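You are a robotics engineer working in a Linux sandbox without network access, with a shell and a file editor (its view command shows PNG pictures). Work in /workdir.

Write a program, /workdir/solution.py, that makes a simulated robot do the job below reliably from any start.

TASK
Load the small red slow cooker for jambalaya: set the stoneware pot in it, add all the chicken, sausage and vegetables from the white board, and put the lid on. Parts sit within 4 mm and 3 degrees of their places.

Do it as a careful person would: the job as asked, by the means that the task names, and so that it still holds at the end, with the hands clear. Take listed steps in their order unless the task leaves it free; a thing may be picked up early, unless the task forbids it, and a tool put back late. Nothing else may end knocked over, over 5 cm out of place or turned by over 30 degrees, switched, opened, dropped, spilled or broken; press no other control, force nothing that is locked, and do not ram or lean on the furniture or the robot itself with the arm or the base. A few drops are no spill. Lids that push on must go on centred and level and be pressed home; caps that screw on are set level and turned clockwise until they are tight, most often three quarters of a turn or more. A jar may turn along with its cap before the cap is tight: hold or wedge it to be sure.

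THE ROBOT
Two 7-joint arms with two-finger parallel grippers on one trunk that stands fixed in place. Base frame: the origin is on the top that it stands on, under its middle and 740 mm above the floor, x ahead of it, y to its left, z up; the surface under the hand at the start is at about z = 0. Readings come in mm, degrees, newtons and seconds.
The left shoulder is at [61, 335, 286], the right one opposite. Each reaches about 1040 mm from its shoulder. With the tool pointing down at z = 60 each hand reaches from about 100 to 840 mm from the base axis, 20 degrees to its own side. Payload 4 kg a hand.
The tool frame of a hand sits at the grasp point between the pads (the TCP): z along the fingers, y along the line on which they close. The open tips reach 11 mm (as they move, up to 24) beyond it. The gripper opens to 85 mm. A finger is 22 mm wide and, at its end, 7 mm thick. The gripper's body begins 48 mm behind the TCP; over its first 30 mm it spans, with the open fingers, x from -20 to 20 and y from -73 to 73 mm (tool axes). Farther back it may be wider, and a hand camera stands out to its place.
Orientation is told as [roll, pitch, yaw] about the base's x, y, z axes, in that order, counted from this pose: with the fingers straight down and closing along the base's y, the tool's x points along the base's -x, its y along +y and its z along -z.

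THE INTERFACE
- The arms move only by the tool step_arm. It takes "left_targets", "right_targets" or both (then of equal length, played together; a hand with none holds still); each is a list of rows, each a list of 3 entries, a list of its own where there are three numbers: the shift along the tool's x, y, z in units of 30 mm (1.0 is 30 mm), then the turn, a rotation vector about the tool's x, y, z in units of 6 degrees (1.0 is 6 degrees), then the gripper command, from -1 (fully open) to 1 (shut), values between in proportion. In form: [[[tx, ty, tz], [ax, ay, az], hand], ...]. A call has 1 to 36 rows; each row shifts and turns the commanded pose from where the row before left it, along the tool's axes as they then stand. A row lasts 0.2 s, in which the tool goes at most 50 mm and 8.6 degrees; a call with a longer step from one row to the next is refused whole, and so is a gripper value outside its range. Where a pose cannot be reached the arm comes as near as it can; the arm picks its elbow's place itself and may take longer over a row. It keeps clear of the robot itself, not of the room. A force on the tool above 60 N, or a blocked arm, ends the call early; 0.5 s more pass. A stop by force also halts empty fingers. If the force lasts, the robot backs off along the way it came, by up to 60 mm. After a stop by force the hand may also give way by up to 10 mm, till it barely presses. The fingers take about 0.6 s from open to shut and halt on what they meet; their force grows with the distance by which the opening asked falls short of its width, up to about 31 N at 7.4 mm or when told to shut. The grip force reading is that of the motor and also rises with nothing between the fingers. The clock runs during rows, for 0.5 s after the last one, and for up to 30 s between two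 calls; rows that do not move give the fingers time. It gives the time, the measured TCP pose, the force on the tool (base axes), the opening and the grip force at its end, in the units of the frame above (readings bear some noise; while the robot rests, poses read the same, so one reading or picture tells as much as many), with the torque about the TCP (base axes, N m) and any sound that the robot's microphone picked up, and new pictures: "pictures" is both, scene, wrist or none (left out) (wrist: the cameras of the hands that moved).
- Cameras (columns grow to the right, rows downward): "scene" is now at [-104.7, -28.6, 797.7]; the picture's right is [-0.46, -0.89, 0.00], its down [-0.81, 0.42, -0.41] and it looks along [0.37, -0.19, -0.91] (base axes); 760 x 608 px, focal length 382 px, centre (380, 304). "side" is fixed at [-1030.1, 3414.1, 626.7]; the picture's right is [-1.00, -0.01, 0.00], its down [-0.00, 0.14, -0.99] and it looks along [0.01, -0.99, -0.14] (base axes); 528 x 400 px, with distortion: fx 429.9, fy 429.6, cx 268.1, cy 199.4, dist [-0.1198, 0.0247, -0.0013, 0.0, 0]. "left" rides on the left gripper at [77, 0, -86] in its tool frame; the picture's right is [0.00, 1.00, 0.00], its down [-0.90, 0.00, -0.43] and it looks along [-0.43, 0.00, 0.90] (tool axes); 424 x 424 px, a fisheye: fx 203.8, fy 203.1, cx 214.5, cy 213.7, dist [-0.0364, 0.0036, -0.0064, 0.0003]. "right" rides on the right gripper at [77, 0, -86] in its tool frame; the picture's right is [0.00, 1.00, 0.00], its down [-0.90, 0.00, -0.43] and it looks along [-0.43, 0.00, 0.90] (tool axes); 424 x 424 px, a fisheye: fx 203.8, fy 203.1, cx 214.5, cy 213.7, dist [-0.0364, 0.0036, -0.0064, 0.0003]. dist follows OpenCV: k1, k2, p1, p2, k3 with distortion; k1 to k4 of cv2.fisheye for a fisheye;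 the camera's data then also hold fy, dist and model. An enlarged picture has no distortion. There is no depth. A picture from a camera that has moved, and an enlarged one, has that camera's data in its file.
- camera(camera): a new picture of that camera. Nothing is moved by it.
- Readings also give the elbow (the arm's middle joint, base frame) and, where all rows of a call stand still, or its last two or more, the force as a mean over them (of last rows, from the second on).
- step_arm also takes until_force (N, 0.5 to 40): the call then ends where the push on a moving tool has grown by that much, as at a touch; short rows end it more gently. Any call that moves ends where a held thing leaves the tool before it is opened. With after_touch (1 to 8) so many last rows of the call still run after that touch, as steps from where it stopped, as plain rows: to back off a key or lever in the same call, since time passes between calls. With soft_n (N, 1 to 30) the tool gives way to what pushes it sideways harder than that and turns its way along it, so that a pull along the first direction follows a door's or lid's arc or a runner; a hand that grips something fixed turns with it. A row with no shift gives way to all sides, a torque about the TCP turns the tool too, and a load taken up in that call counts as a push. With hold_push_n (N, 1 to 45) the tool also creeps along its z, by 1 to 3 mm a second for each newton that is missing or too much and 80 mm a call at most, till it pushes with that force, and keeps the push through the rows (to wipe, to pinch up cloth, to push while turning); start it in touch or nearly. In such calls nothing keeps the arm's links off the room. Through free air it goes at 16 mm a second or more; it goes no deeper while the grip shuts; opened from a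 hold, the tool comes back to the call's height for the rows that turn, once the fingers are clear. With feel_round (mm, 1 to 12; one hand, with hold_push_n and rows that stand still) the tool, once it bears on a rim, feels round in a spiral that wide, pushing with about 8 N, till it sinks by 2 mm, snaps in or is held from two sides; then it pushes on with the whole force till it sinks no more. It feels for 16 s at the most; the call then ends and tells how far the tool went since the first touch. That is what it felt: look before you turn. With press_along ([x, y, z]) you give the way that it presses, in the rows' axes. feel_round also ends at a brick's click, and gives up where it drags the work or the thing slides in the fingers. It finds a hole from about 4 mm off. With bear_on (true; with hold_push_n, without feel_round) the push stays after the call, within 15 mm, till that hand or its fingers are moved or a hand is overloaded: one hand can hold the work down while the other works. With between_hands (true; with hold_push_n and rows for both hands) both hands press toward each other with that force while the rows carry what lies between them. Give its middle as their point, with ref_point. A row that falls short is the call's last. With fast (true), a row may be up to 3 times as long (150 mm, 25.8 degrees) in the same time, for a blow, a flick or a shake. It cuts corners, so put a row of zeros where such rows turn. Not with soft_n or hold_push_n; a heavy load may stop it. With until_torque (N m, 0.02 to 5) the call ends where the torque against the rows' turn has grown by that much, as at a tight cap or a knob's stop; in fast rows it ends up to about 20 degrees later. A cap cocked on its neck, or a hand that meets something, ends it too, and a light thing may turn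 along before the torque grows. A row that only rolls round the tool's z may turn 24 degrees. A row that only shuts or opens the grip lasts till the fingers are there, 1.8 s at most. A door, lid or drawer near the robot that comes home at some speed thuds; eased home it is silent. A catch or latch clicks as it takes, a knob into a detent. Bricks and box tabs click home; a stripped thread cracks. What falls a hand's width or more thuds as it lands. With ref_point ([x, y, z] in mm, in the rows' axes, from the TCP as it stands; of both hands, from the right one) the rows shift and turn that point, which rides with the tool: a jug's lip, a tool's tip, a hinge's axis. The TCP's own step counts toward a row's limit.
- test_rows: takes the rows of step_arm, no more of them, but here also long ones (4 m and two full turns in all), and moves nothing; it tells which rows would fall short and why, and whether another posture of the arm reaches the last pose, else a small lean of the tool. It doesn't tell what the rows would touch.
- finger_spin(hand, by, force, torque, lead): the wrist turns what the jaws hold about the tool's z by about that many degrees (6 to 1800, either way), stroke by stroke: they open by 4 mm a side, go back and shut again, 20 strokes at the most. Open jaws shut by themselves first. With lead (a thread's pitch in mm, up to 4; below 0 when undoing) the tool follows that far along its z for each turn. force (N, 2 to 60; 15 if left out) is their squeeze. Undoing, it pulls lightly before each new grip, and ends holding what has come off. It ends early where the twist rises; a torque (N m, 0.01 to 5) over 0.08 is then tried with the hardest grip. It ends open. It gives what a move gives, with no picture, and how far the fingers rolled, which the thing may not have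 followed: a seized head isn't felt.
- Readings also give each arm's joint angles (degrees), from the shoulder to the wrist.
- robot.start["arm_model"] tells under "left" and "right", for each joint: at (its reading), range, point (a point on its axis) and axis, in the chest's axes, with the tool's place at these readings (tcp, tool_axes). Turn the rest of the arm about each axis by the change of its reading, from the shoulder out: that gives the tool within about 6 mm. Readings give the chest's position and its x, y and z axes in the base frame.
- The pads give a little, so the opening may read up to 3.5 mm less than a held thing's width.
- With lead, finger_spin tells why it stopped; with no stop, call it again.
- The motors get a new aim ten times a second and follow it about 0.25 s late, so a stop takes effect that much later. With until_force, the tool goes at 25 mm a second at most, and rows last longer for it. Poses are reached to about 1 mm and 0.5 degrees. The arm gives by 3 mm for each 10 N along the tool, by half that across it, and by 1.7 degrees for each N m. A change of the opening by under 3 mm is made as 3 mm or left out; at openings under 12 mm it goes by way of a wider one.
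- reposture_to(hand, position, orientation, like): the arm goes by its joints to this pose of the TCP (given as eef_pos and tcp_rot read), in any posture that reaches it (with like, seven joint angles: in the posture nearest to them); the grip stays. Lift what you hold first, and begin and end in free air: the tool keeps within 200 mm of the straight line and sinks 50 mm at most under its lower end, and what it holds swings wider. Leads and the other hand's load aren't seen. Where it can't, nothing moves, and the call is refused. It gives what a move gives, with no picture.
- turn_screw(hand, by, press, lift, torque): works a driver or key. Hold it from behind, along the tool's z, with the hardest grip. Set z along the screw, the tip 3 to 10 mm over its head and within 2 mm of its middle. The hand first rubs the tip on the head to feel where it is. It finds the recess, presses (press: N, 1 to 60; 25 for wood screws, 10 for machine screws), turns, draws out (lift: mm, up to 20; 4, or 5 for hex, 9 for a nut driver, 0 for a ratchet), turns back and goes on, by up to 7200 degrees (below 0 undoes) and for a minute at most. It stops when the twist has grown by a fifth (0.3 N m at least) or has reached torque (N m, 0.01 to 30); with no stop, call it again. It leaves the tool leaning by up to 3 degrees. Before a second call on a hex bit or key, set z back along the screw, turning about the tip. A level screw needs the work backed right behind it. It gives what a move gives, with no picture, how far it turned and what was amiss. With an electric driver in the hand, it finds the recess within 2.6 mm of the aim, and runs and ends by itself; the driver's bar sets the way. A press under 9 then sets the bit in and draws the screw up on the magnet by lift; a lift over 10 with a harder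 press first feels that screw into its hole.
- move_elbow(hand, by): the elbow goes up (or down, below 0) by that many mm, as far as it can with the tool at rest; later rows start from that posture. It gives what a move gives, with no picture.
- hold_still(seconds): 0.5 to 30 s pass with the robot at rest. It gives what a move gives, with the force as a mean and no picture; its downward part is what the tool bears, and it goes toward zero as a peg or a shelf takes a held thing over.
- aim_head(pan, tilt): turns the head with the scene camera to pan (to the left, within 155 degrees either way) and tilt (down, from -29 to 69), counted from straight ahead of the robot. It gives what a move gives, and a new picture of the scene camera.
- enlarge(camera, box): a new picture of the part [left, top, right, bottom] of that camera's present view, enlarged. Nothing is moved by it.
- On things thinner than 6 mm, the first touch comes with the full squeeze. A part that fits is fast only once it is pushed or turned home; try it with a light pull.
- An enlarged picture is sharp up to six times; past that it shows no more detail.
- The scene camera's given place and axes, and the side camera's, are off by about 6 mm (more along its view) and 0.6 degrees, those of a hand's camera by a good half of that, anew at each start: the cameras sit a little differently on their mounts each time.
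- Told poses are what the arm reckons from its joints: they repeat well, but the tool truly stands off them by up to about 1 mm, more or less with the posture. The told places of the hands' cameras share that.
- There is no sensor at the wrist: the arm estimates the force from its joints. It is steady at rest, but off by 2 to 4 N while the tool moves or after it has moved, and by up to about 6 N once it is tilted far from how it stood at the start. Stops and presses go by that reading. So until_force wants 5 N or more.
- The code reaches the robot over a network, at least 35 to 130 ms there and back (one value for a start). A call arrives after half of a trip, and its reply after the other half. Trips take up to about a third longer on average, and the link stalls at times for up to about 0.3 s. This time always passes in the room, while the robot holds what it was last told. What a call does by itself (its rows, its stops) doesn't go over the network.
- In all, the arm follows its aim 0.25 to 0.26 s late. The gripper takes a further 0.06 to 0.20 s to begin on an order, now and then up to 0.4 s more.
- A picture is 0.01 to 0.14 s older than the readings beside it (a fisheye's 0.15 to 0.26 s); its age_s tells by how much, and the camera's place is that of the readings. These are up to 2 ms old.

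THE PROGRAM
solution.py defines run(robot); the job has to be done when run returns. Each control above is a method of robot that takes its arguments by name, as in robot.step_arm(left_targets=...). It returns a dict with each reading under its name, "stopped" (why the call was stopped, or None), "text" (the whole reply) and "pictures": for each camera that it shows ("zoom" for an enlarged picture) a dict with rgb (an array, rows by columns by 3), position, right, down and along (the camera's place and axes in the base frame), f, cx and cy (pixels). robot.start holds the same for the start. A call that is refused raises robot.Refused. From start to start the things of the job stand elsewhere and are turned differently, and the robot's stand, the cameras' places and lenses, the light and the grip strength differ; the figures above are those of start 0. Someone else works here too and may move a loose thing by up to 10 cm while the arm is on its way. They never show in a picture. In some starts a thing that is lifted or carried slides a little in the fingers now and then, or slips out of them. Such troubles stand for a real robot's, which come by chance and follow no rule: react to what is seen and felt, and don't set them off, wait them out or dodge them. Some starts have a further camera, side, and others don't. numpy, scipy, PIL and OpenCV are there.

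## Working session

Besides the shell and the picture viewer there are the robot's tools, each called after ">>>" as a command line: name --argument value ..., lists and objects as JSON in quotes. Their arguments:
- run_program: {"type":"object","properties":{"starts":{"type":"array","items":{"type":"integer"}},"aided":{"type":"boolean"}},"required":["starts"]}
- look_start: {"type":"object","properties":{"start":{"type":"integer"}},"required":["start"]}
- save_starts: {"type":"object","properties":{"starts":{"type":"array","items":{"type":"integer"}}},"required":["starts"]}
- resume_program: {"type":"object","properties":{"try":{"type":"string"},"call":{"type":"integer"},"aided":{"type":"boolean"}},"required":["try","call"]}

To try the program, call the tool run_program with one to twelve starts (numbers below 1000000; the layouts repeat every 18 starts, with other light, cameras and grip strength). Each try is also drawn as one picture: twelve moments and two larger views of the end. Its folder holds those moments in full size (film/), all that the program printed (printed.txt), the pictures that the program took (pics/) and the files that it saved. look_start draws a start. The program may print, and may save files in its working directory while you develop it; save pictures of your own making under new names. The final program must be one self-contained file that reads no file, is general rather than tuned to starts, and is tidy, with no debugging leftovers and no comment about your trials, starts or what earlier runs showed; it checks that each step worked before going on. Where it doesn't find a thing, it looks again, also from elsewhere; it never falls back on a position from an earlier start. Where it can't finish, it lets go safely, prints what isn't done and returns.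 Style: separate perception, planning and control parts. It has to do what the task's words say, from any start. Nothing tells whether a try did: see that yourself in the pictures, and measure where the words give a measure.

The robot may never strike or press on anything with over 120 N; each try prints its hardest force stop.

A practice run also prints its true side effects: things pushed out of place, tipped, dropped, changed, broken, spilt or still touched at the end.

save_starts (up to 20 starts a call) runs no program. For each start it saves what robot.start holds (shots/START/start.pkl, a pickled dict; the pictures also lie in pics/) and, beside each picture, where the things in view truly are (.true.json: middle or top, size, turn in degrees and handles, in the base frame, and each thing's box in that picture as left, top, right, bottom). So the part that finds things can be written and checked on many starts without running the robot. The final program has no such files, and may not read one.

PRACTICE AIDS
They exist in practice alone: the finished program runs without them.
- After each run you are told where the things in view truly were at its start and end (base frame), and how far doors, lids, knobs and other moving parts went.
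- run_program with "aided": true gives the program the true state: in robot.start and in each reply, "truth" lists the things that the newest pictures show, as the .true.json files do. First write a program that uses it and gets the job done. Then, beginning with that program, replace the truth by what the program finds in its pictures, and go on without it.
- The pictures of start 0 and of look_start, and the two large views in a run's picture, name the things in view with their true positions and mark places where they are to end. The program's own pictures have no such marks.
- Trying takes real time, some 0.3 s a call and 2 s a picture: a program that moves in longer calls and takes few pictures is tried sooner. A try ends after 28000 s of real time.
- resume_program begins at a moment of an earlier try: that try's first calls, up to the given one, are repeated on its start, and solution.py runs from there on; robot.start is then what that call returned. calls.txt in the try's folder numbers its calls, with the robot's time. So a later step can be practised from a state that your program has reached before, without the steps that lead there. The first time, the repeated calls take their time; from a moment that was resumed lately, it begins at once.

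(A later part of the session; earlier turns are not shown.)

```bash
cd /workdir && cat src/2_plan.py
```

```text
# ---------------------------------------------------------------------------
# Planning
# ---------------------------------------------------------------------------

def tip_reach(opening):
    """How far the finger tips stand beyond the TCP."""
    return 24.0 - 57.0 + np.sqrt(57.0 ** 2 - (opening / 2 - 6.2) ** 2)


def hand_balls(opening):
    """Balls (x, y, z, radius) in the tool frame: the fingers, and the rest of the hand."""
    half, tip = opening / 2, tip_reach(opening)
    fingers = [(x, s * (half + out), tip - back, r)
               for s in (-1, 1) for x in (-6.5, 6.5)
               for out, back, r in ((3.5, 4.5, 4.5), (4, 14, 5), (5, 25, 6), (7, 36, 7.5))]
    body = [(0, s * y, z, r) for s in (-1, 1)
            for y, z, r in ((half + 17, tip - 52, 15), (38 + 0.42 * half, -58, 18), (50, -78, 19))]
    body += [(0, 0, -72, 26), (0, 0, -102, 38), (0, 0, -135, 42), (78, 0, -97, 21), (52, 0, -103, 13)]
    body += [(58, y, -150, 22) for y in (-28, 0, 28)] + [(-44, -7, -94, 14), (-44, 7, -94, 14), (-44, 0, -112, 16)]
    return np.array(fingers, float), np.array(body, float)


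def spin_z(angles):
    c, s, o = np.cos(angles), np.sin(angles), np.zeros_like(angles)
    return np.stack([c, -s, o, s, c, o, o, o, o + 1], -1).reshape(-1, 3, 3)


def spin_y(angles):
    c, s, o = np.cos(angles), np.sin(angles), np.zeros_like(angles)
    return np.stack([c, o, s, o, o + 1, o, -s, o, c], -1).reshape(-1, 3, 3)


class Kinematics:
    """One arm's geometry. All methods work on many postures at once."""

    # Inside these joint ranges the arm follows rows with the least joint motion.
    LOW = np.array([-150.0, -105, -150, 14, -150, -106, -150])
    HIGH = np.array([150.0, 105, 150, 139, 150, 106, 150])
    LINK_R = 46.0
    # Space that the robot keeps between its two arms, as an addition to a ball.
    GUARD = np.array([0.0, 0.0, 0.0, 24.0])

    def __init__(self, start, side):
        model = start["arm_model"][side]
        chest, origin = np.array(start["chest axes"]).T, np.array(start["chest position"])
        self.at = np.array(model["at"])
        self.points = np.array(model["point"]) @ chest.T + origin
        self.axes = unit(np.array(model["axis"]) @ chest.T)
        self.tcp = chest @ np.array(model["tcp"]) + origin
        self.tool = Rotation.from_matrix(chest @ np.array(model["tool_axes"]).T).as_matrix()
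        self.skew = np.array([np.cross(np.eye(3), a) for a in self.axes])
        tcp, tool, points, axes = (v[0] for v in self.forward(np.zeros((1, 7))))
        self.shoulder = at_height(points[0], points[1, 2])
        self.upper, self.fore = points[3, 2] - points[1, 2], points[5, 2] - points[3, 2]
        self.hand = tcp[2] - points[5, 2]
        across = unit(axes[1] * [1, 1, 0])
        self.frame = np.stack([np.cross(across, UP), across, UP], 1)
        self.signs = np.sign([a @ (across if i % 2 else UP) for i, a in enumerate(axes)])
        self.tool_at_zero = self.frame.T @ tool

    def forward(self, q):
        """TCP, tool axes, and a point and the axis of each joint."""
        angle = np.radians(q - self.at)[:, :, None, None]
        spins = np.eye(3) + np.sin(angle) * self.skew + (1 - np.cos(angle)) * (self.skew @ self.skew)
        R, t = np.tile(np.eye(3), (len(q), 1, 1)), np.zeros((len(q), 3))
        points, axes = [], []
        for i in range(7):
            points.append(R @ self.points[i] + t)
            axes.append(R @ self.axes[i])
            R = R @ spins[:, i]
            t = points[-1] - R @ self.points[i]
        return R @ self.tcp + t, R @ self.tool, np.stack(points, 1), np.stack(axes, 1)

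    def pose(self, q):
        p, R, _, _ = self.forward(q[None])
        return Pose(p[0], R[0])

    def settle(self, q, p, R, rounds):
        """Least joint motion from q to the poses; also tells which were reached."""
        for _ in range(rounds + 1):
            now, axes_now, points, axes = self.forward(q)
            error = np.concatenate([(p - now) / 1000, np.cross(axes_now, R, axis=1).sum(2) / 2], 1)
            J = np.concatenate([np.cross(axes, now[:, None] - points) / 1000, axes], 2)
            gain = np.linalg.solve(J.transpose(0, 2, 1) @ J + 1e-5 * np.eye(6), error[..., None])
            q = q + np.clip(np.degrees(J @ gain)[..., 0], -20, 20)
        return q, np.abs(error).max(1) < 2e-3

    def within(self, q):
        return np.all((q >= self.LOW) & (q <= self.HIGH), -1)

    def postures(self, poses, rolls=(-50, -25, 0, 25, 50)):
        """Elbow-up postures for the poses, and for each the index of its pose."""
        index = np.repeat(np.arange(len(poses)), len(rolls))
        p, R = np.array([a.p for a in poses])[index], np.array([a.R for a in poses])[index]
        wrist = (p - self.hand * R[:, :, 2] - self.shoulder) @ self.frame
        bend = ((wrist ** 2).sum(1) - self.upper ** 2 - self.fore ** 2) / (2 * self.upper * self.fore)
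        t4 = np.arccos(np.clip(bend, -1, 1)) * self.signs[3]
        t3 = np.radians(np.tile(rolls, len(poses)).astype(float))
        lower = np.stack([np.sin(t4) * np.cos(t3), np.sin(t4) * np.sin(t3), np.cos(t4)], 1) * self.fore
        out = np.hypot(wrist[:, 0], wrist[:, 1]) * self.signs[3]
        skew = np.arcsin(np.clip(lower[:, 1] / out, -1, 1))
        t1 = np.arctan2(wrist[:, 1] / out, wrist[:, 0] / out) - skew
        t2 = np.arctan2(out * np.cos(skew), wrist[:, 2]) - np.arctan2(lower[:, 0], lower[:, 2] + self.upper)
        forearm = self.frame @ spin_z(t1) @ spin_y(t2) @ spin_z(t3) @ spin_y(t4)
        W = forearm.transpose(0, 2, 1) @ R @ self.tool_at_zero.T
        s = self.signs[5]
        t6 = s * np.arccos(np.clip(W[:, 2, 2], -1, 1))
        t5, t7 = np.arctan2(s * W[:, 1, 2], s * W[:, 0, 2]), np.arctan2(s * W[:, 2, 1], -s * W[:, 2, 0])
        q = wrap(np.degrees(np.stack([t1, t2, t3, t4, t5, t6, t7], 1)) * self.signs)
        q, reached = self.settle(q, p, R, 3)
        good = reached & self.within(q)
        return q[good], index[good]

    def reaches(self, poses):
        """Which of the poses some posture reaches."""
        return np.isin(np.arange(len(poses)), self.postures(poses)[1])

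    def balls(self, q, opening):
        """Balls of the fingers, of the rest of the hand, and of the arm's links."""
        p, R, points, _ = self.forward(q)
        parts = []
        for local in hand_balls(opening):
            centres = p[:, None] + local[:, :3] @ R.transpose(0, 2, 1)
            parts.append(np.concatenate([centres, np.broadcast_to(local[:, 3:], (len(q), len(local), 1))], 2))
        chain = (points[:, 1], points[:, 3], points[:, 5], p - 175 * R[:, :, 2])
        links = [a + (b - a) * s for a, b, n in zip(chain, chain[1:], (8, 7, 3)) for s in np.arange(1, n + 1) / n]
        radii = np.full((len(q), len(links), 1), self.LINK_R)
        radii[:, (6, 7, 8, 14)] += 12
        return parts + [np.concatenate([np.stack(links, 1), radii], 2)]

    def column(self):
        """Balls of the fixed part, from the table to the shoulder."""
        return np.array([(*self.shoulder[:2], z, 50.0) for z in np.linspace(20, self.shoulder[2], 7)])


def ring_distance(points, centre, inner, outer, top):
    """Distance of points to an upright tube that stands on the table."""
    r = np.hypot(points[..., 0] - centre[0], points[..., 1] - centre[1])
    side = np.maximum(r - outer, inner - r) if inner else r - outer
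    above = points[..., 2] - top
    return np.hypot(np.maximum(side, 0), np.maximum(above, 0)) + np.minimum(np.maximum(side, above), 0)


def ball_distance(points, balls):
    flat = points.reshape(-1, 3)
    squares = (flat ** 2).sum(1)[:, None] - 2 * flat @ balls[:, :3].T + (balls[:, :3] ** 2).sum(1)
    return (np.sqrt(np.maximum(squares, 0)) - balls[:, 3]).min(1).reshape(points.shape[:-1])


MAST = np.array([(0, 0, 15, 54), (0, 0, 55, 48)]
                + [(x, y, 108, 24) for x in range(-100, 70, 20) for y in (-9, 9)]
                + [(-0.2 * z + 20, 0, z, 32) for z in range(130, 700, 35)] + [(-105, 0, 780, 90)], float)


def tab_balls(vessel, angle, radius, aside, z, size):
    """Balls for a pair of parts that stand out of a vessel, at an angle from its handles."""
    yaw = vessel.yaw + angle
    return np.array([(*vessel.centre + r * heading(yaw) + s * heading(yaw + 90) + z * UP, size)
                     for r in (-radius, radius) for s in (-aside, 0, aside)])


class Obstacles:
    """What the arms must keep off, as simple solids: the scene without the thing to be handled, and further balls."""

    def __init__(self, scene, balls=(), without=None):
        (self.back_wall, self.side_wall), self.leaflets = scene.walls, scene.leaflets
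        cooker, pot, lid = (None if thing is without else thing for thing in (scene.cooker, scene.pot, scene.lid))
        self.tubes, balls = [], [MAST, *balls]
        if cooker:
            self.tubes += [(cooker.centre, COOKER_WELL_R, COOKER_R, COOKER_TOP)]
            if cooker.yaw is not None:
                balls += [tab_balls(cooker, 0, 120, 20, 70, 15), tab_balls(cooker, 90, 114, 25, 50, 15)]
        if pot:
            self.tubes += [(pot.centre, POT_INNER_R - 2, POT_R, pot.centre[2] + POT_TOP)]
            if pot.yaw is not None:
                balls += [tab_balls(pot, 0, 116, 16, POT_TOP - 10, 11)]
        if lid:
            self.tubes += [(lid.centre, 0, r, lid.centre[2] + z)
                           for r, z in ((LID_R, 12), (0.7 * LID_R, LID_DOME), (KNOB_R, LID_TOP))]
        self.balls = np.vstack(balls)

    def in_sight(self, eye, place):
        """Whether the line from a place to the eye is clear."""
        return self.distance(np.linspace(place, eye, 40)[:30]).min() > 0

    def in_the_open(self, place):
        """Whether a piece of food could lie at this place."""
        inside = any(level_distance(place, centre) < outer for centre, _, outer, _ in self.tubes)
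        return not inside and place[0] > -40 and self.distance(place + [[0, 0, 0], [12, 0, 0]]).min() > 4

    def distance(self, points):
        x, y, z = np.moveaxis(points, -1, 0)
        nearest = np.minimum(self.back_wall - x, y - self.side_wall)
        slant = np.hypot(LEAFLET_TOP, LEAFLET_DEPTH)
        for a, b in self.leaflets:
            along = unit(b - a)
            s = (x - a[0]) * along[0] + (y - a[1]) * along[1]
            behind = (x - a[0]) * along[1] - (y - a[1]) * along[0]
            face = np.maximum((z * LEAFLET_DEPTH - behind * LEAFLET_TOP) / slant, z - LEAFLET_TOP)
            beside = np.maximum(-s, s - np.linalg.norm(b - a))
            nearest = np.minimum(nearest, np.maximum(face, beside))
        for tube in self.tubes:
            nearest = np.minimum(nearest, ring_distance(points, *tube))
        return np.minimum(nearest, ball_distance(points, self.balls))


@dataclass
class Plan:
    """A chosen route. The hand rises to lead[0], then crosses to lead[1], by the path's postures if there are any."""
    index: int
    lead: list
    path: list
    route: list
    score: float


class Planner:
    """Finds postures and paths for one arm among obstacles."""

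    # Room that the links want more than the hand does.
    LINK_MARGIN = 12.0

    def __init__(self, kinematics, obstacles, opening):
        self.kin, self.obstacles, self.opening = kinematics, obstacles, opening

    def room(self, q, fingers=True):
        """Least free space around the arm in each posture."""
        tips, hand, links = self.kin.balls(q, self.opening)
        body = np.concatenate([hand, links + [0, 0, 0, self.LINK_MARGIN]], 1)
        free = np.minimum(self.obstacles.distance(body[..., :3]), body[..., 2] - 20) - body[..., 3]
        outer = np.concatenate([hand, links[:, -4:]], 1)
        own = ball_distance(outer[..., :3], self.kin.column()) - outer[..., 3] - self.LINK_MARGIN
        folded = np.linalg.norm(hand[:, :, None, :3] - links[:, None, :5, :3], axis=3).min(2) - hand[..., 3]
        least = np.min([free.min(1), own.min(1), folded.min(1) - self.kin.LINK_R - self.LINK_MARGIN], 0)
        if fingers:
            least = np.minimum(least, (self.obstacles.distance(tips[..., :3]) - tips[..., 3]).min(1))
        return least

    def follow(self, q, routes, fingers=True):
        """Foresees how postures follow straight rows through their routes of poses.

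        Returns the last postures and the least room on the way (-inf where out of reach).
        """
        least = self.room(q, fingers)
        p, R, _, _ = self.kin.forward(q)
        for poses in zip(*routes):
            shift = np.array([a.p for a in poses]) - p
            spin = Rotation.from_matrix(np.array([a.R for a in poses]) @ R.transpose(0, 2, 1)).as_rotvec()
            steps = int(np.ceil(max(np.linalg.norm(shift, axis=1).max() / 25,
                                    np.linalg.norm(spin, axis=1).max() / 0.12, 1)))
            part = Rotation.from_rotvec(spin / steps).as_matrix()
            least[np.linalg.norm(spin, axis=1) > np.radians(170)] = -np.inf  # half a turn may go either way
            for _ in range(steps):
                p, R = p + shift / steps, part @ R
                before = q
                q, reached = self.kin.settle(q, p, R, 2)
                sound = reached & self.kin.within(q) & (np.abs(q - before).max(1) < 18)
                least = np.where(sound, np.minimum(least, self.room(q, fingers)), -np.inf)
        return q, least

    def sweep_room(self, a, b, lowest):
        """Least room on the straight joint path from a to b; the TCP has to stay above lowest."""
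        q = np.linspace(a, b, int(np.abs(b - a).max() / 2.5) + 2)
        if self.kin.forward(q)[0][:, 2].min() < lowest:
            return -np.inf
        return self.room(q).min()

    def path(self, start, goal, wanted=20.0):
        """Postures that lead from start to goal by straight joint paths, or None."""
        ends = np.array([start, goal])
        needed = min(wanted, self.room(ends).min() - 3)
        lowest = min(self.kin.forward(ends)[0][:, 2].min() - 15, 120)

        def clear(a, b):
            return bool(self.sweep_room(a, b, lowest) >= needed)

        if clear(start, goal):
            return [goal]
        random = np.random.default_rng(0)
        for spread in (12, 25, 45):
            share = random.uniform(0, 1, (400, 1))
            vias = start + share * (goal - start) + random.normal(0, spread, (400, 7))
            vias = np.clip(vias, self.kin.LOW, self.kin.HIGH)
            vias = vias[(self.room(vias) > needed + 10) & (self.kin.forward(vias)[0][:, 2] > lowest + 30)]
            vias = vias[np.argsort(np.linalg.norm(vias - start, axis=1) + np.linalg.norm(vias - goal, axis=1))][:60]
            firsts, lasts = [], []
            for via in vias:
                first, last = clear(start, via), clear(via, goal)
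                if first and last:
                    return [via, goal]
                firsts += [via] * first
                lasts += [via] * last
            for a, b in itertools.product(firsts[:8], lasts[:8]):
                if clear(a, b):
                    return [a, b, goal]
        return None

    def rise(self, now, height):
        """The posture after going straight up toward a height, as far as there is reach and room."""
        here = self.kin.pose(now)
        lifts = max(height - here.p[2], 0) * np.linspace(1, 0.2, 5)
        q, room = self.follow(np.tile(now, (len(lifts), 1)), [[here.shifted(lift * UP)] for lift in lifts])
        free = np.flatnonzero(room >= min(self.room(now[None])[0] - 2, 3))
        return q[free[0]] if len(free) else now

    def choose(self, now, routes, costs, wanted=15.0, fingers=True, safe=SAFE_HEIGHT):
        """The best of some routes of poses, with the way to its first pose; None if all are blocked."""
        raised = self.rise(now, safe)[None]
        top = self.kin.pose(raised[0])
        leads = [[top, first.shifted(UP * max(safe - first.p[2], 0))] for first, *_ in routes]
        q, index = self.kin.postures([lead[1] for lead in leads])
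        straight, lead_room = self.follow(np.repeat(raised, len(routes), 0), [lead[1:] for lead in leads])
        direct = np.flatnonzero(lead_room >= min(wanted, self.room(raised)[0] - 1))
        q, index = np.vstack([straight[direct], q]), np.r_[direct, index]
        free = self.room(q) > 3
        q, index, by_rows = q[free], index[free], (np.arange(len(q)) < len(direct))[free]
        if not len(q):
            return None
        _, room = self.follow(q, [routes[i] for i in index], fingers)
        effort = np.abs(q - now).max(1) * np.where(by_rows, 0.02, 0.05) + 3 * ~by_rows + 0.02 * np.abs(q[:, 2])
        score = np.minimum(room, wanted) - effort - np.asarray(costs)[index]
        for j in [j for j in np.argsort(-score) if room[j] > 1][:5]:
            path = [] if by_rows[j] else self.path(raised[0], q[j])
            if path is not None:
                return Plan(index[j], leads[index[j]], path, routes[index[j]], score[j])
        return None


def pointing_down(yaw):
    return turn(UP, yaw) @ TOOL_DOWN


def camera_pose(eye, R):
    """Tool pose with these axes that puts the hand camera at the eye."""
    return Pose(eye - R @ CAMERA_AT, R)


def look_poses(target, distance, lean, yaws):
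    """Tool poses whose camera looks at the target from a distance, along lines that lean so far from upright."""
    tilts = [turn(heading(azimuth), lean) for azimuth in (range(0, 360, 45) if lean else [0])]
    return [camera_pose(target + distance * tilt @ UP, tilt @ pointing_down(yaw)) for tilt in tilts for yaw in yaws]


def backed(pose, distance):
    """The pose drawn back along the fingers."""
    return pose.shifted(-distance * pose.R[:, 2])


def rim_grip(centre, azimuth, flip, lean=25.0):
    """Tool pose that pinches the pot's rim with the outer finger tip far down on the wall, which keeps the pot level."""
    out, s, c = heading(azimuth), np.sin(np.radians(lean)), np.cos(np.radians(lean))
    along, across = -s * out - c * UP, c * out - s * UP
    flange = (POT_R - 0.6) * out + (POT_FLANGE + 0.6) * UP
    width = (flange - POT_INNER_R * out - POT_LEDGE * UP) @ across
    depth = (POT_R - 0.6 - POT_BODY_R) / (s - POT_TAPER * c)
    tcp = flange + (depth - tip_reach(width)) * along - width / 2 * across
    y = across * flip
    return Pose(centre + tcp, np.stack([np.cross(y, along), y, along], 1))


def pot_release(pose):
    """Lowers the pot from where the outer finger meets the cooker.

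    The far side is tilted down onto its seat, the fingers open, and the near side slides down the outer
    finger as that leans back and draws out.
    """
    out = -unit(pose.R[:, 2] * [1, 1, 0])
    side, axis = np.sign(pose.R[:, 1] @ out), np.cross(out, UP)
    tip = backed(pose, -tip_reach(20)).p + 9 * side * pose.R[:, 1]
    tilted = pose.turned(tip, turn(axis, 13.5)).shifted(3 * UP)
    opened = tilted.shifted(2 * UP - 7 * side * tilted.R[:, 1])
    leaned = opened.turned(tip + 5 * UP, turn(axis, -26))
    clear = leaned.shifted(26 * out)
    return [tilted, opened, leaned, clear, backed(clear, 55)]


def pot_routes(pot, cooker):
    """Ways to carry the pot: before the grip, the grip, just lifted, five poses aloft, in the cooker, the release."""
    routes, costs = [], []
    least = wrap(cooker.yaw - pot.yaw, 180)
    twists = (least, least - np.copysign(180, least))
    for aside, lug, flip, twist in itertools.product(range(30, 151, 8), (0, 180), (-1, 1), twists):
        def held(share, z):
            place = pot.centre + share * (cooker.centre - pot.centre)
            return rim_grip(at_height(place, z), pot.yaw + lug + aside + share * twist, flip)
        grip, lowest = held(0, 0), held(1, POT_SEAT + 44)
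        aloft = [held(share, COOKER_TOP + 32) for share in np.linspace(0, 1, 5)]
        routes.append([backed(grip, 90), grip, held(0, 30), *aloft, lowest, *pot_release(lowest)])
        costs.append(0.02 * abs(twist))
    return routes, costs


def lug_routes(pot, cooker):
    """Ways to pinch the seated pot across a lug and slide it toward its place: above, pinch, the slide, above."""
    twist = wrap(cooker.yaw - pot.yaw, 180)
    twist = np.clip(twist + np.clip(0.15 * twist, -0.6, 0.6), -40, 40)  # the fingers give a little
    shift = (cooker.centre - pot.centre) * [1, 1, 0]
    shares = np.linspace(0, 1, int(abs(twist) / 8) + 2)[1:]
    routes = []
    for yaw, flip in itertools.product((pot.yaw, pot.yaw + 180), (-90, 90)):
        middle = pot.centre + (POT_INNER_R + POT_LUG_R) / 2 * heading(yaw) + (POT_TOP + 5) * UP
        pinch = Pose(middle, pointing_down(yaw + flip))
        slide = [pinch.turned(pot.centre, turn(UP, share * twist)).shifted(share * shift) for share in shares]
        routes.append([backed(pinch, 60), pinch, *slide, backed(slide[-1], 60)])
    return routes, np.zeros(len(routes))


def piece_routes(piece, pitches, rolls, shunned=()):
    """Ways to take a piece of food (before the grip, the grip, lifted, drawn back), with costs and widths.

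    Grips across a narrow, steady width with the bare table under the fingers cost least; shunned yaws cost more.
    """
    yaws = np.arange(0, 180, 7.5)
    extents = piece.outline @ heading(yaws + 90)[:, :2].T
    widths, middles = np.ptp(extents, axis=0), (extents.max(0) + extents.min(0)) / 2
    unsteady = widths - ndimage.minimum_filter1d(widths, 11, mode="wrap")
    choices = []
    for yaw, width, middle, wobble in zip(yaws, widths, middles, unsteady):
        place = at_height(piece.centre + middle * heading(yaw + 90), BOARD_TOP)
        aside = np.linspace(width / 2 + 4, width / 2 + 20, 9)
        footprint = (place + np.linspace(-14, 14, 9)[:, None, None] * heading(yaw)
                     + np.r_[-aside, aside][:, None] * heading(yaw + 90))
        raised, taken = read_ground(piece.view, footprint)
        cost = 1.2 * wobble + 0.3 * width + 12 * min(raised, 0.5) + 60 * taken
        cost += 7 * sum(abs(wrap(yaw - other, 180)) < 25 for other in shunned)
        choices.append((cost, yaw, at_height(place, BOARD_TOP if raised > 0.45 else 0), width))
    choices.sort(key=lambda choice: choice[0])
    routes, costs, across = [], [], []
    for cost, yaw, place, width in choices[:12]:
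        for flip, pitch, roll in itertools.product((0, 180), pitches, rolls):
            R = turn(heading(yaw + 90), pitch) @ turn(heading(yaw), roll) @ pointing_down(yaw + flip)
            dip = 11 * abs(R[2, 0]) + (width / 2 + 18) * abs(R[2, 1])
            tips = place + 11 * R[:, 2] * [1, 1, 0] + (2.5 + dip) * UP
            grip = backed(Pose(tips, R), tip_reach(20))
            routes.append([backed(grip, 85), grip, grip.shifted(12 * UP), backed(grip.shifted(12 * UP), 85)])
            costs.append(cost - choices[0][0] + 0.12 * abs(pitch) + 0.4 * abs(roll))
            across.append(width)
    return routes, np.array(costs), across


def hover_poses(pot):
    """Poses high over the middle of the pot."""
    return [Pose(at_height(pot.centre, SAFE_HEIGHT + 30), pointing_down(yaw)) for yaw in ALL_YAWS]


def drop_routes(pot, contents):
    """Ways to let a piece go just over the pot's floor, or over the food where that is full: above, and in it."""
    spots = [pot.centre + r * heading(a) for r, step in ((44, 30), (22, 60), (0, 360)) for a in range(0, 360, step)]
    routes, costs = [], []
    for spot, yaw in itertools.product(spots, ALL_YAWS):
        free = np.linalg.norm((contents - spot)[:, :2], axis=1).min(initial=26)
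        low = Pose(spot + (POT_FLOOR + 53 - free + tip_reach(20)) * UP, pointing_down(yaw))
        routes.append([Pose(at_height(low.p, SAFE_HEIGHT), low.R), low])
        costs.append(-0.5 * free - 0.08 * level_distance(spot, pot.centre))
    return routes, costs


def lid_routes(lid, pot):
    """Ways to carry the lid by its knob: before the grip, the grip, aloft, over the pot, on the pot."""
    routes, costs = [], []
    to_tcp = (LID_TOP - 15 + tip_reach(2 * KNOB_R)) * UP
    for yaw, twist in itertools.product(range(0, 360, 20), (-60, -30, 0, 30, 60)):
        grip = Pose(lid.centre + to_tcp, pointing_down(yaw))
        seated = Pose(pot.centre + POT_LEDGE * UP + to_tcp, pointing_down(yaw + twist))
        over = seated.shifted(26 * UP)
        routes.append([backed(grip, 85), grip, Pose(at_height(grip.p, over.p[2]), grip.R), over, seated])
        costs.append(0.04 * abs(twist))
    return routes, costs
```

```bash
cd /workdir && cat src/3_control.py; cat t8.py off.py lg.sh mk.sh dbg.py
```

```text
# ---------------------------------------------------------------------------
# Control
# ---------------------------------------------------------------------------

class Link:
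    """Calls the robot and keeps its latest readings."""

    def __init__(self, robot):
        self.robot, self.latest = robot, robot.start

    def call(self, control, **arguments):
        reply = getattr(self.robot, control)(**arguments)
        if "left_eef_pos" in reply:
            self.latest = reply
        watch(self,control,reply)  #D
        return reply


class Arm:
    """Moves one arm and its gripper, and keeps track of the commanded pose."""

    MAX_ROWS = 36

    def __init__(self, link, side):
        self.link, self.side = link, side
        self.kin = Kinematics(link.robot.start, side)
        self.camera = Camera()
        self.aim, self.opening = self.pose, FULL_OPENING

    def reading(self, name):
        return np.array(self.link.latest[f"{self.side}_{name}"], float)

    @property
    def pose(self):
        R = Rotation.from_euler("xyz", self.reading("tcp_rot"), degrees=True).as_matrix()
        return Pose(self.reading("eef_pos"), R @ TOOL_DOWN)

    @property
    def q(self):
        return self.reading("joint angles")

    @property
    def width(self):
        return float(self.reading("gripper_width"))

    @property
    def grip_force(self):
        return float(self.reading("grasp_force"))

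    @property
    def holds(self):
        """Whether the fingers bear on something."""
        return self.width > 8 and self.grip_force > 0.35

    def row(self, start, end, opening):
        spin = Rotation.from_matrix(start.R.T @ end.R).as_rotvec(degrees=True)
        return [(start.R.T @ (end.p - start.p) / 30).tolist(), (spin / 6).tolist(),
                float(np.clip(1 - 2 * opening / FULL_OPENING, -1, 1))]

    def play(self, poses, openings, **options):
        """One row per pose. Returns why the arm stopped early, or None."""
        for first in range(0, len(poses), self.MAX_ROWS):
            part = slice(first, first + self.MAX_ROWS)
            rows = [self.row(*step) for step in zip([self.aim] + poses[part], poses[part], openings[part])]
            reply = self.link.call("step_arm", **{f"{self.side}_targets": rows}, **options)
            self.opening = openings[part][-1]
            trouble = reply["stopped"] or ("out of reach" if "out of reach" in reply["text"] else None)
            self.aim = self.pose if trouble else poses[part][-1]
            if trouble:
                return trouble
        return None

    def move(self, *route, speed=150.0, spin=30.0, opening=None, rest=0, **options):
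        """Straight rows through the route's poses, eased in and out (mm and degrees a second)."""
        poses, last = [], self.aim
        for goal in route:
            distance, angle = last.gap(goal)
            if distance < 0.2 and angle < 0.1 and opening is None:
                continue
            count = int(np.ceil(5 * max(distance / speed, angle / spin, 0.01)))
            steps = np.ones(count) if count < 2 else np.r_[0.5, np.ones(count - 1), 0.5]
            poses += [last.toward(goal, share) for share in np.cumsum(steps) / steps.sum()]
            last = goal
        poses += [last] * rest
        return self.play(poses, [self.opening if opening is None else opening] * len(poses), **options)

    def feel(self, goal, slack=1.0, speed=20.0, force=7.0):
        """Goes to the goal but stops at a touch. A stop short of the slack counts if it recurs. Gives the way left."""
        left = np.inf
        for _ in range(4):
            stopped = self.move(goal, speed=speed, until_force=force)
            before, left = left, self.aim.gap(goal)[0]
            print('  feel',round(left,1),stopped and stopped[:70],self.reading('force'))  #D
            if not stopped or left < slack or before - left < 3:
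                break
        return left

    def grip(self, opening, rest=2):
        self.play([self.aim] * rest, [opening] * rest)
        return self.width

    def touches(self, opening):
        """Closes to this opening by way of a wider one, as the gripper makes no small moves, and feels for a touch."""
        self.play([self.aim] * 2, [opening + 7.5, opening])
        forces = [self.grip_force]
        while forces[0] > 0.3 and len(forces) < 3:
            self.link.call("hold_still", seconds=0.5)
            forces.append(self.grip_force)
        if forces[0] > 0.3: print('   pinch',round(opening,1),self.width,round(np.mean(forces),1))  #D
        return np.mean(forces) > (0.6 if self.width - opening > 0.45 else 1.1)

    def pinch(self, width, squeeze):
        """Takes a soft thing of about this width, asking for so much less than it measures. Tells whether it is held.

        Asked for 1 to 2 mm less than what it holds, the gripper may hunt at full force:
        so the touch is felt for in tiny steps and then passed in one.
        """
        opening = width + 5
        while opening > 14:
            if self.touches(opening):
                if not squeeze:
                    print('   deep',round(self.opening,1),self.width,self.grip_force)  #D
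                    return True
                opening = self.grip(self.width - squeeze)
                print('   deep',round(self.opening,1),self.width,self.grip_force)  #D
                if self.grip_force > 4:
                    return True
            opening -= 0.4
        return False

    def let_go(self, opening, away):
        self.grip(opening, 3)
        self.move(away, speed=90)

    def look(self):
        """A picture of the hand camera, taken at rest."""
        self.link.call("hold_still", seconds=0.5)
        return View(self.link.call("camera", camera=self.side)["pictures"][self.side], self.camera)

    def sync(self):
        """Takes the measured pose for the commanded one; for a hand that bears no load."""
        pose = self.pose
        self.aim = Pose(pose.p, self.aim.R if self.aim.gap(pose)[1] < 1 else pose.R)

    def approach(self, plan, speed=200.0, spin=38.0):
        """Brings the hand to the first pose of a plan. Returns why the arm stopped early, or None."""
        raised, above = plan.lead
        route = [self.aim.shifted(raised.p - self.kin.pose(self.q).p), above, plan.route[0]]
        if plan.path:
            trouble = self.move(route[0], speed=speed) or self.travel(plan.path)
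            if trouble:
                return trouble
            route = route[1:]
        return self.move(*route, speed=speed, spin=spin)

    def travel(self, path):
        """Goes by the joints through the postures. Returns why the arm stopped early, or None."""
        for goal in path:
            start = self.q
            legs = int(np.ceil(np.abs(goal - start).max() / 45 + 1e-6))
            for q in np.linspace(start, goal, legs + 1)[1:]:
                pose = self.kin.pose(q)
                angles = Rotation.from_matrix(pose.R @ TOOL_DOWN).as_euler("xyz", degrees=True)
                try:
                    reply = self.link.call("reposture_to", hand=self.side, position=pose.p.tolist(),
                                           orientation=angles.tolist(), like=q.tolist())
                except self.link.robot.Refused as refusal:
                    return str(refusal)
                self.aim = self.pose if reply["stopped"] else pose
                if reply["stopped"]:
                    return reply["stopped"]
        return None


from off import *
import sys
def survey_views(d,upto):
    cams={h:Camera() for h in SIDES};out=[]
    s=int(d.split('start')[-1])
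    fs=[f for f in sorted(glob.glob(d+'/pics/*.png'),key=lambda f:int(os.path.basename(f).split('_')[0])) if f.endswith(('left.png','right.png'))]
    for f in fs:
        n=int(os.path.basename(f).split('_')[0])
        if n>upto: break
        p=loadpic(f)
        if n==0 or abs(p['position'][2]-470)<4:
            h='left' if 'left' in f else 'right';v=View(p,cams[h]);v.n=n;v.file=f;out.append(v)
    return out
if __name__=='__main__':
    V=survey_views('runs/037_start54',60);print([(v.n,v.eye.round()) for v in V])
    ims=[]
    for v in V:
        c=v.sample(TABLE.points(0));im=paint(c);w=is_wood(c)[::-1,::-1];wh=is_white(c)[::-1,::-1]
        m=np.zeros_like(im);m[w]=(0,120,200);m[wh]=(255,255,255)
        ims.append(np.hstack([im[:,100:380],m[:,100:380]]))
    while len(ims)%3: ims.append(ims[0]*0)
    cv2.imwrite('v/a.png',np.vstack([np.hstack(ims[i:i+3]) for i in range(0,len(ims),3)]))
import numpy as np,cv2,os,pickle,json,glob,time
exec(''.join(l for n in('0_head','1_perception','2_plan','3_control','4_task') for l in open(f'/workdir/src/{n}.py') if os.environ.get('D') and 'print' in l or not l.rstrip().endswith('#D')))
from lay import things
np.set_printoptions(precision=1,suppress=True,linewidth=200)
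STARTS=sorted(int(s) for s in os.listdir('/workdir/shots'))
def start(s): return pickle.load(open(f'/workdir/shots/{s}/start.pkl','rb'))
def alltrue(s):
    T={}
    for k in STARTS:
        if k%18==s%18:
            for t in things(k):
                if 'size' in t and not any(n==t['name'] and np.linalg.norm(np.array(c)-t['centre'])<6 for n,c in T): T[(t['name'],tuple(t['centre']))]=t
    return list(T.values())
def tr(T,n): return [t for t in T if n in t['name']]
def paint(c):
    l=np.nan_to_num(c,nan=-5)+[4.5,0,-.33]
    return np.clip(np.exp(l@np.linalg.inv(COLOUR_AXES).T),0,255).astype(np.uint8)[::-1,::-1,::-1].copy()
def loadpic(f):
    d=json.load(open(f.replace('.png','.json')));d['rgb']=cv2.imread(f)[:,:,::-1].copy();return d
def loadrun(d):
    s=int(d.split('start')[-1]);cams={h:Camera() for h in SIDES};out=[]
    fs=[f for f in sorted(glob.glob(d+'/pics/*.png'),key=lambda f:int(os.path.basename(f).split('_')[0])) if f.endswith(('left.png','right.png'))]
    m=json.load(open(d+'/meta.json'));tags=['start']*2+m['tags']
    for f,t in zip(fs,tags):
        h='left' if 'left' in f else 'right';v=View(loadpic(f),cams[h]);v.tag=t;v.side=h;v.file=f;out.append(v)
    return s,out,m['things']
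RUNS=[d for d in sorted(glob.glob('/workdir/runs/01[123]_*')) if os.path.exists(d+'/meta.json')]
def food(T): return [t for t in T if t['name'].split()[-1] in('piece','chunk','wedge')]
class FakeRobot:
    Refused=RuntimeError
    def __init__(s,st): s.start=st
def truescene(s,walls,seated=True):
    T=alltrue(s);k=tr(T,'slow cooker')[0];kc=at_height(k['centre'],0)+8*heading(k['yaw']-90);p=tr(T,'stoneware')[0];sc=Scene(walls)
    sc.cooker=Vessel(kc,k['yaw']);sc.pot=Vessel(kc+POT_SEAT*UP,k['yaw']) if seated else Vessel(at_height(p['centre'],0),p['yaw'])
    sc.lid=Vessel(at_height(tr(T,'small glass')[0]['centre'],0))
    for l in tr(T,'leaflet'):
        m=at_height(l['centre'],0)-90*heading(l['yaw']+90);h=210*heading(l['yaw']+180);sc.leaflets.append((m-h,m+h))
    return sc,food(T)
#!/bin/sh
# lg.sh run-prefix: the notable lines of each log
for d in /workdir/runs/$1_*; do echo "== $(basename $d)"; grep -h "${2:-FAILED\|  !\|not confirmed\|Stopped\|Not done\|may not\|not seen going\|^end\|begin path}" $d/log.txt | cut -c1-${W:-170}; done
#!/bin/sh
# mk.sh dev [extra]: with debug lines; mk.sh: the clean program
cd /workdir
if [ "$1" = dev ]; then shift; cat src/[0-4]_*.py dbg.py "$@" > solution.py; else cat src/[0-4]_*.py | grep -v '#D$' > solution.py; fi
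python -c "import solution"
np.set_printoptions(precision=1,suppress=True,linewidth=200,legacy='1.25')
STD=('time_s','left_','right_','chest','head pan','stops so')
def extra(r): return ' | '.join(l for l in r['text'].split('\n') if not l.startswith(STD) and 'joints allow' not in l)
def show(a,tag=''):
    r=a.link.latest;h=a.side
    print(tag,h[0],r['time_s'],r[h+'_eef_pos'],r[h+'_tcp_rot'],'err',np.round(a.aim.gap(a.pose),1),'F',r[h+'_force'],'M',r[h+'_moment'],'w',r[h+'_gripper_width'],'q',np.round(r[h+'_joint angles']).astype(int))
def truth(r,name):
    t=r.get('truth',[]);t=t['things'] if isinstance(t,dict) else t
    return [a for a in t if name in a['name'] and 'size' in a]
def watch(link,control,reply):
    link.n=getattr(link,'n',0)+1
    if reply.get("pictures"): link.seen=reply;link.pics=getattr(link,"pics",[])+[link.n]
    x=extra(reply) if control!='camera' else ''
    if x and 'as much as was asked' not in x: print('    !',link.n,control,x[:260])
def check(job,what,v):
    r=job.link.seen;n={'cooker':'slow cooker','pot':'stoneware','lid':'small glass','piece':''}[what]
    T=truth(r,n);out=f'  {what} {v.centre} {getattr(v,"yaw",None) and round(v.yaw,1)}'
    if T:
        t=min(T,key=lambda t:level_distance(t['centre'],v.centre));c=np.array(t['centre'],float)
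        if what=='cooker': c=c+8*heading(t['yaw']-90)
        out+=f" TRUE {t['name']} err {(v.centre-c)[:2]} z {t['foot_top_z']} yaw {t['yaw']} tilt {t['tilt']}"
        if getattr(v,'yaw',None) is not None: out+=f" yawerr {wrap(v.yaw-t['yaw'],180):.1f}"
    if T or what!='piece': print(out)
def report(job):
    s=job.scene;print('SURVEY t',job.link.latest['time_s'],s.walls,'leaf',[np.r_[a[:2],b[:2]].round() for a,b in s.leaflets],*[(n,getattr(s,n) and getattr(s,n).centre) for n in('cooker','pot','lid')])
    print('   ',len(s.food),*[f'{p.kind}({p.centre[0]:.0f},{p.centre[1]:.0f})' for p in sorted(s.food,key=lambda p:p.kind)])
import builtins
def print(*a,**k):
    with open('log.txt','a') as f: builtins.print(*a,file=f,**k)
import sys
_add=FoodAdding.add
def _logged(self,*a):
    try: _add(self,*a)
    except Failure as f: print('FAILED piece',f);raise
FoodAdding.add=_logged
```

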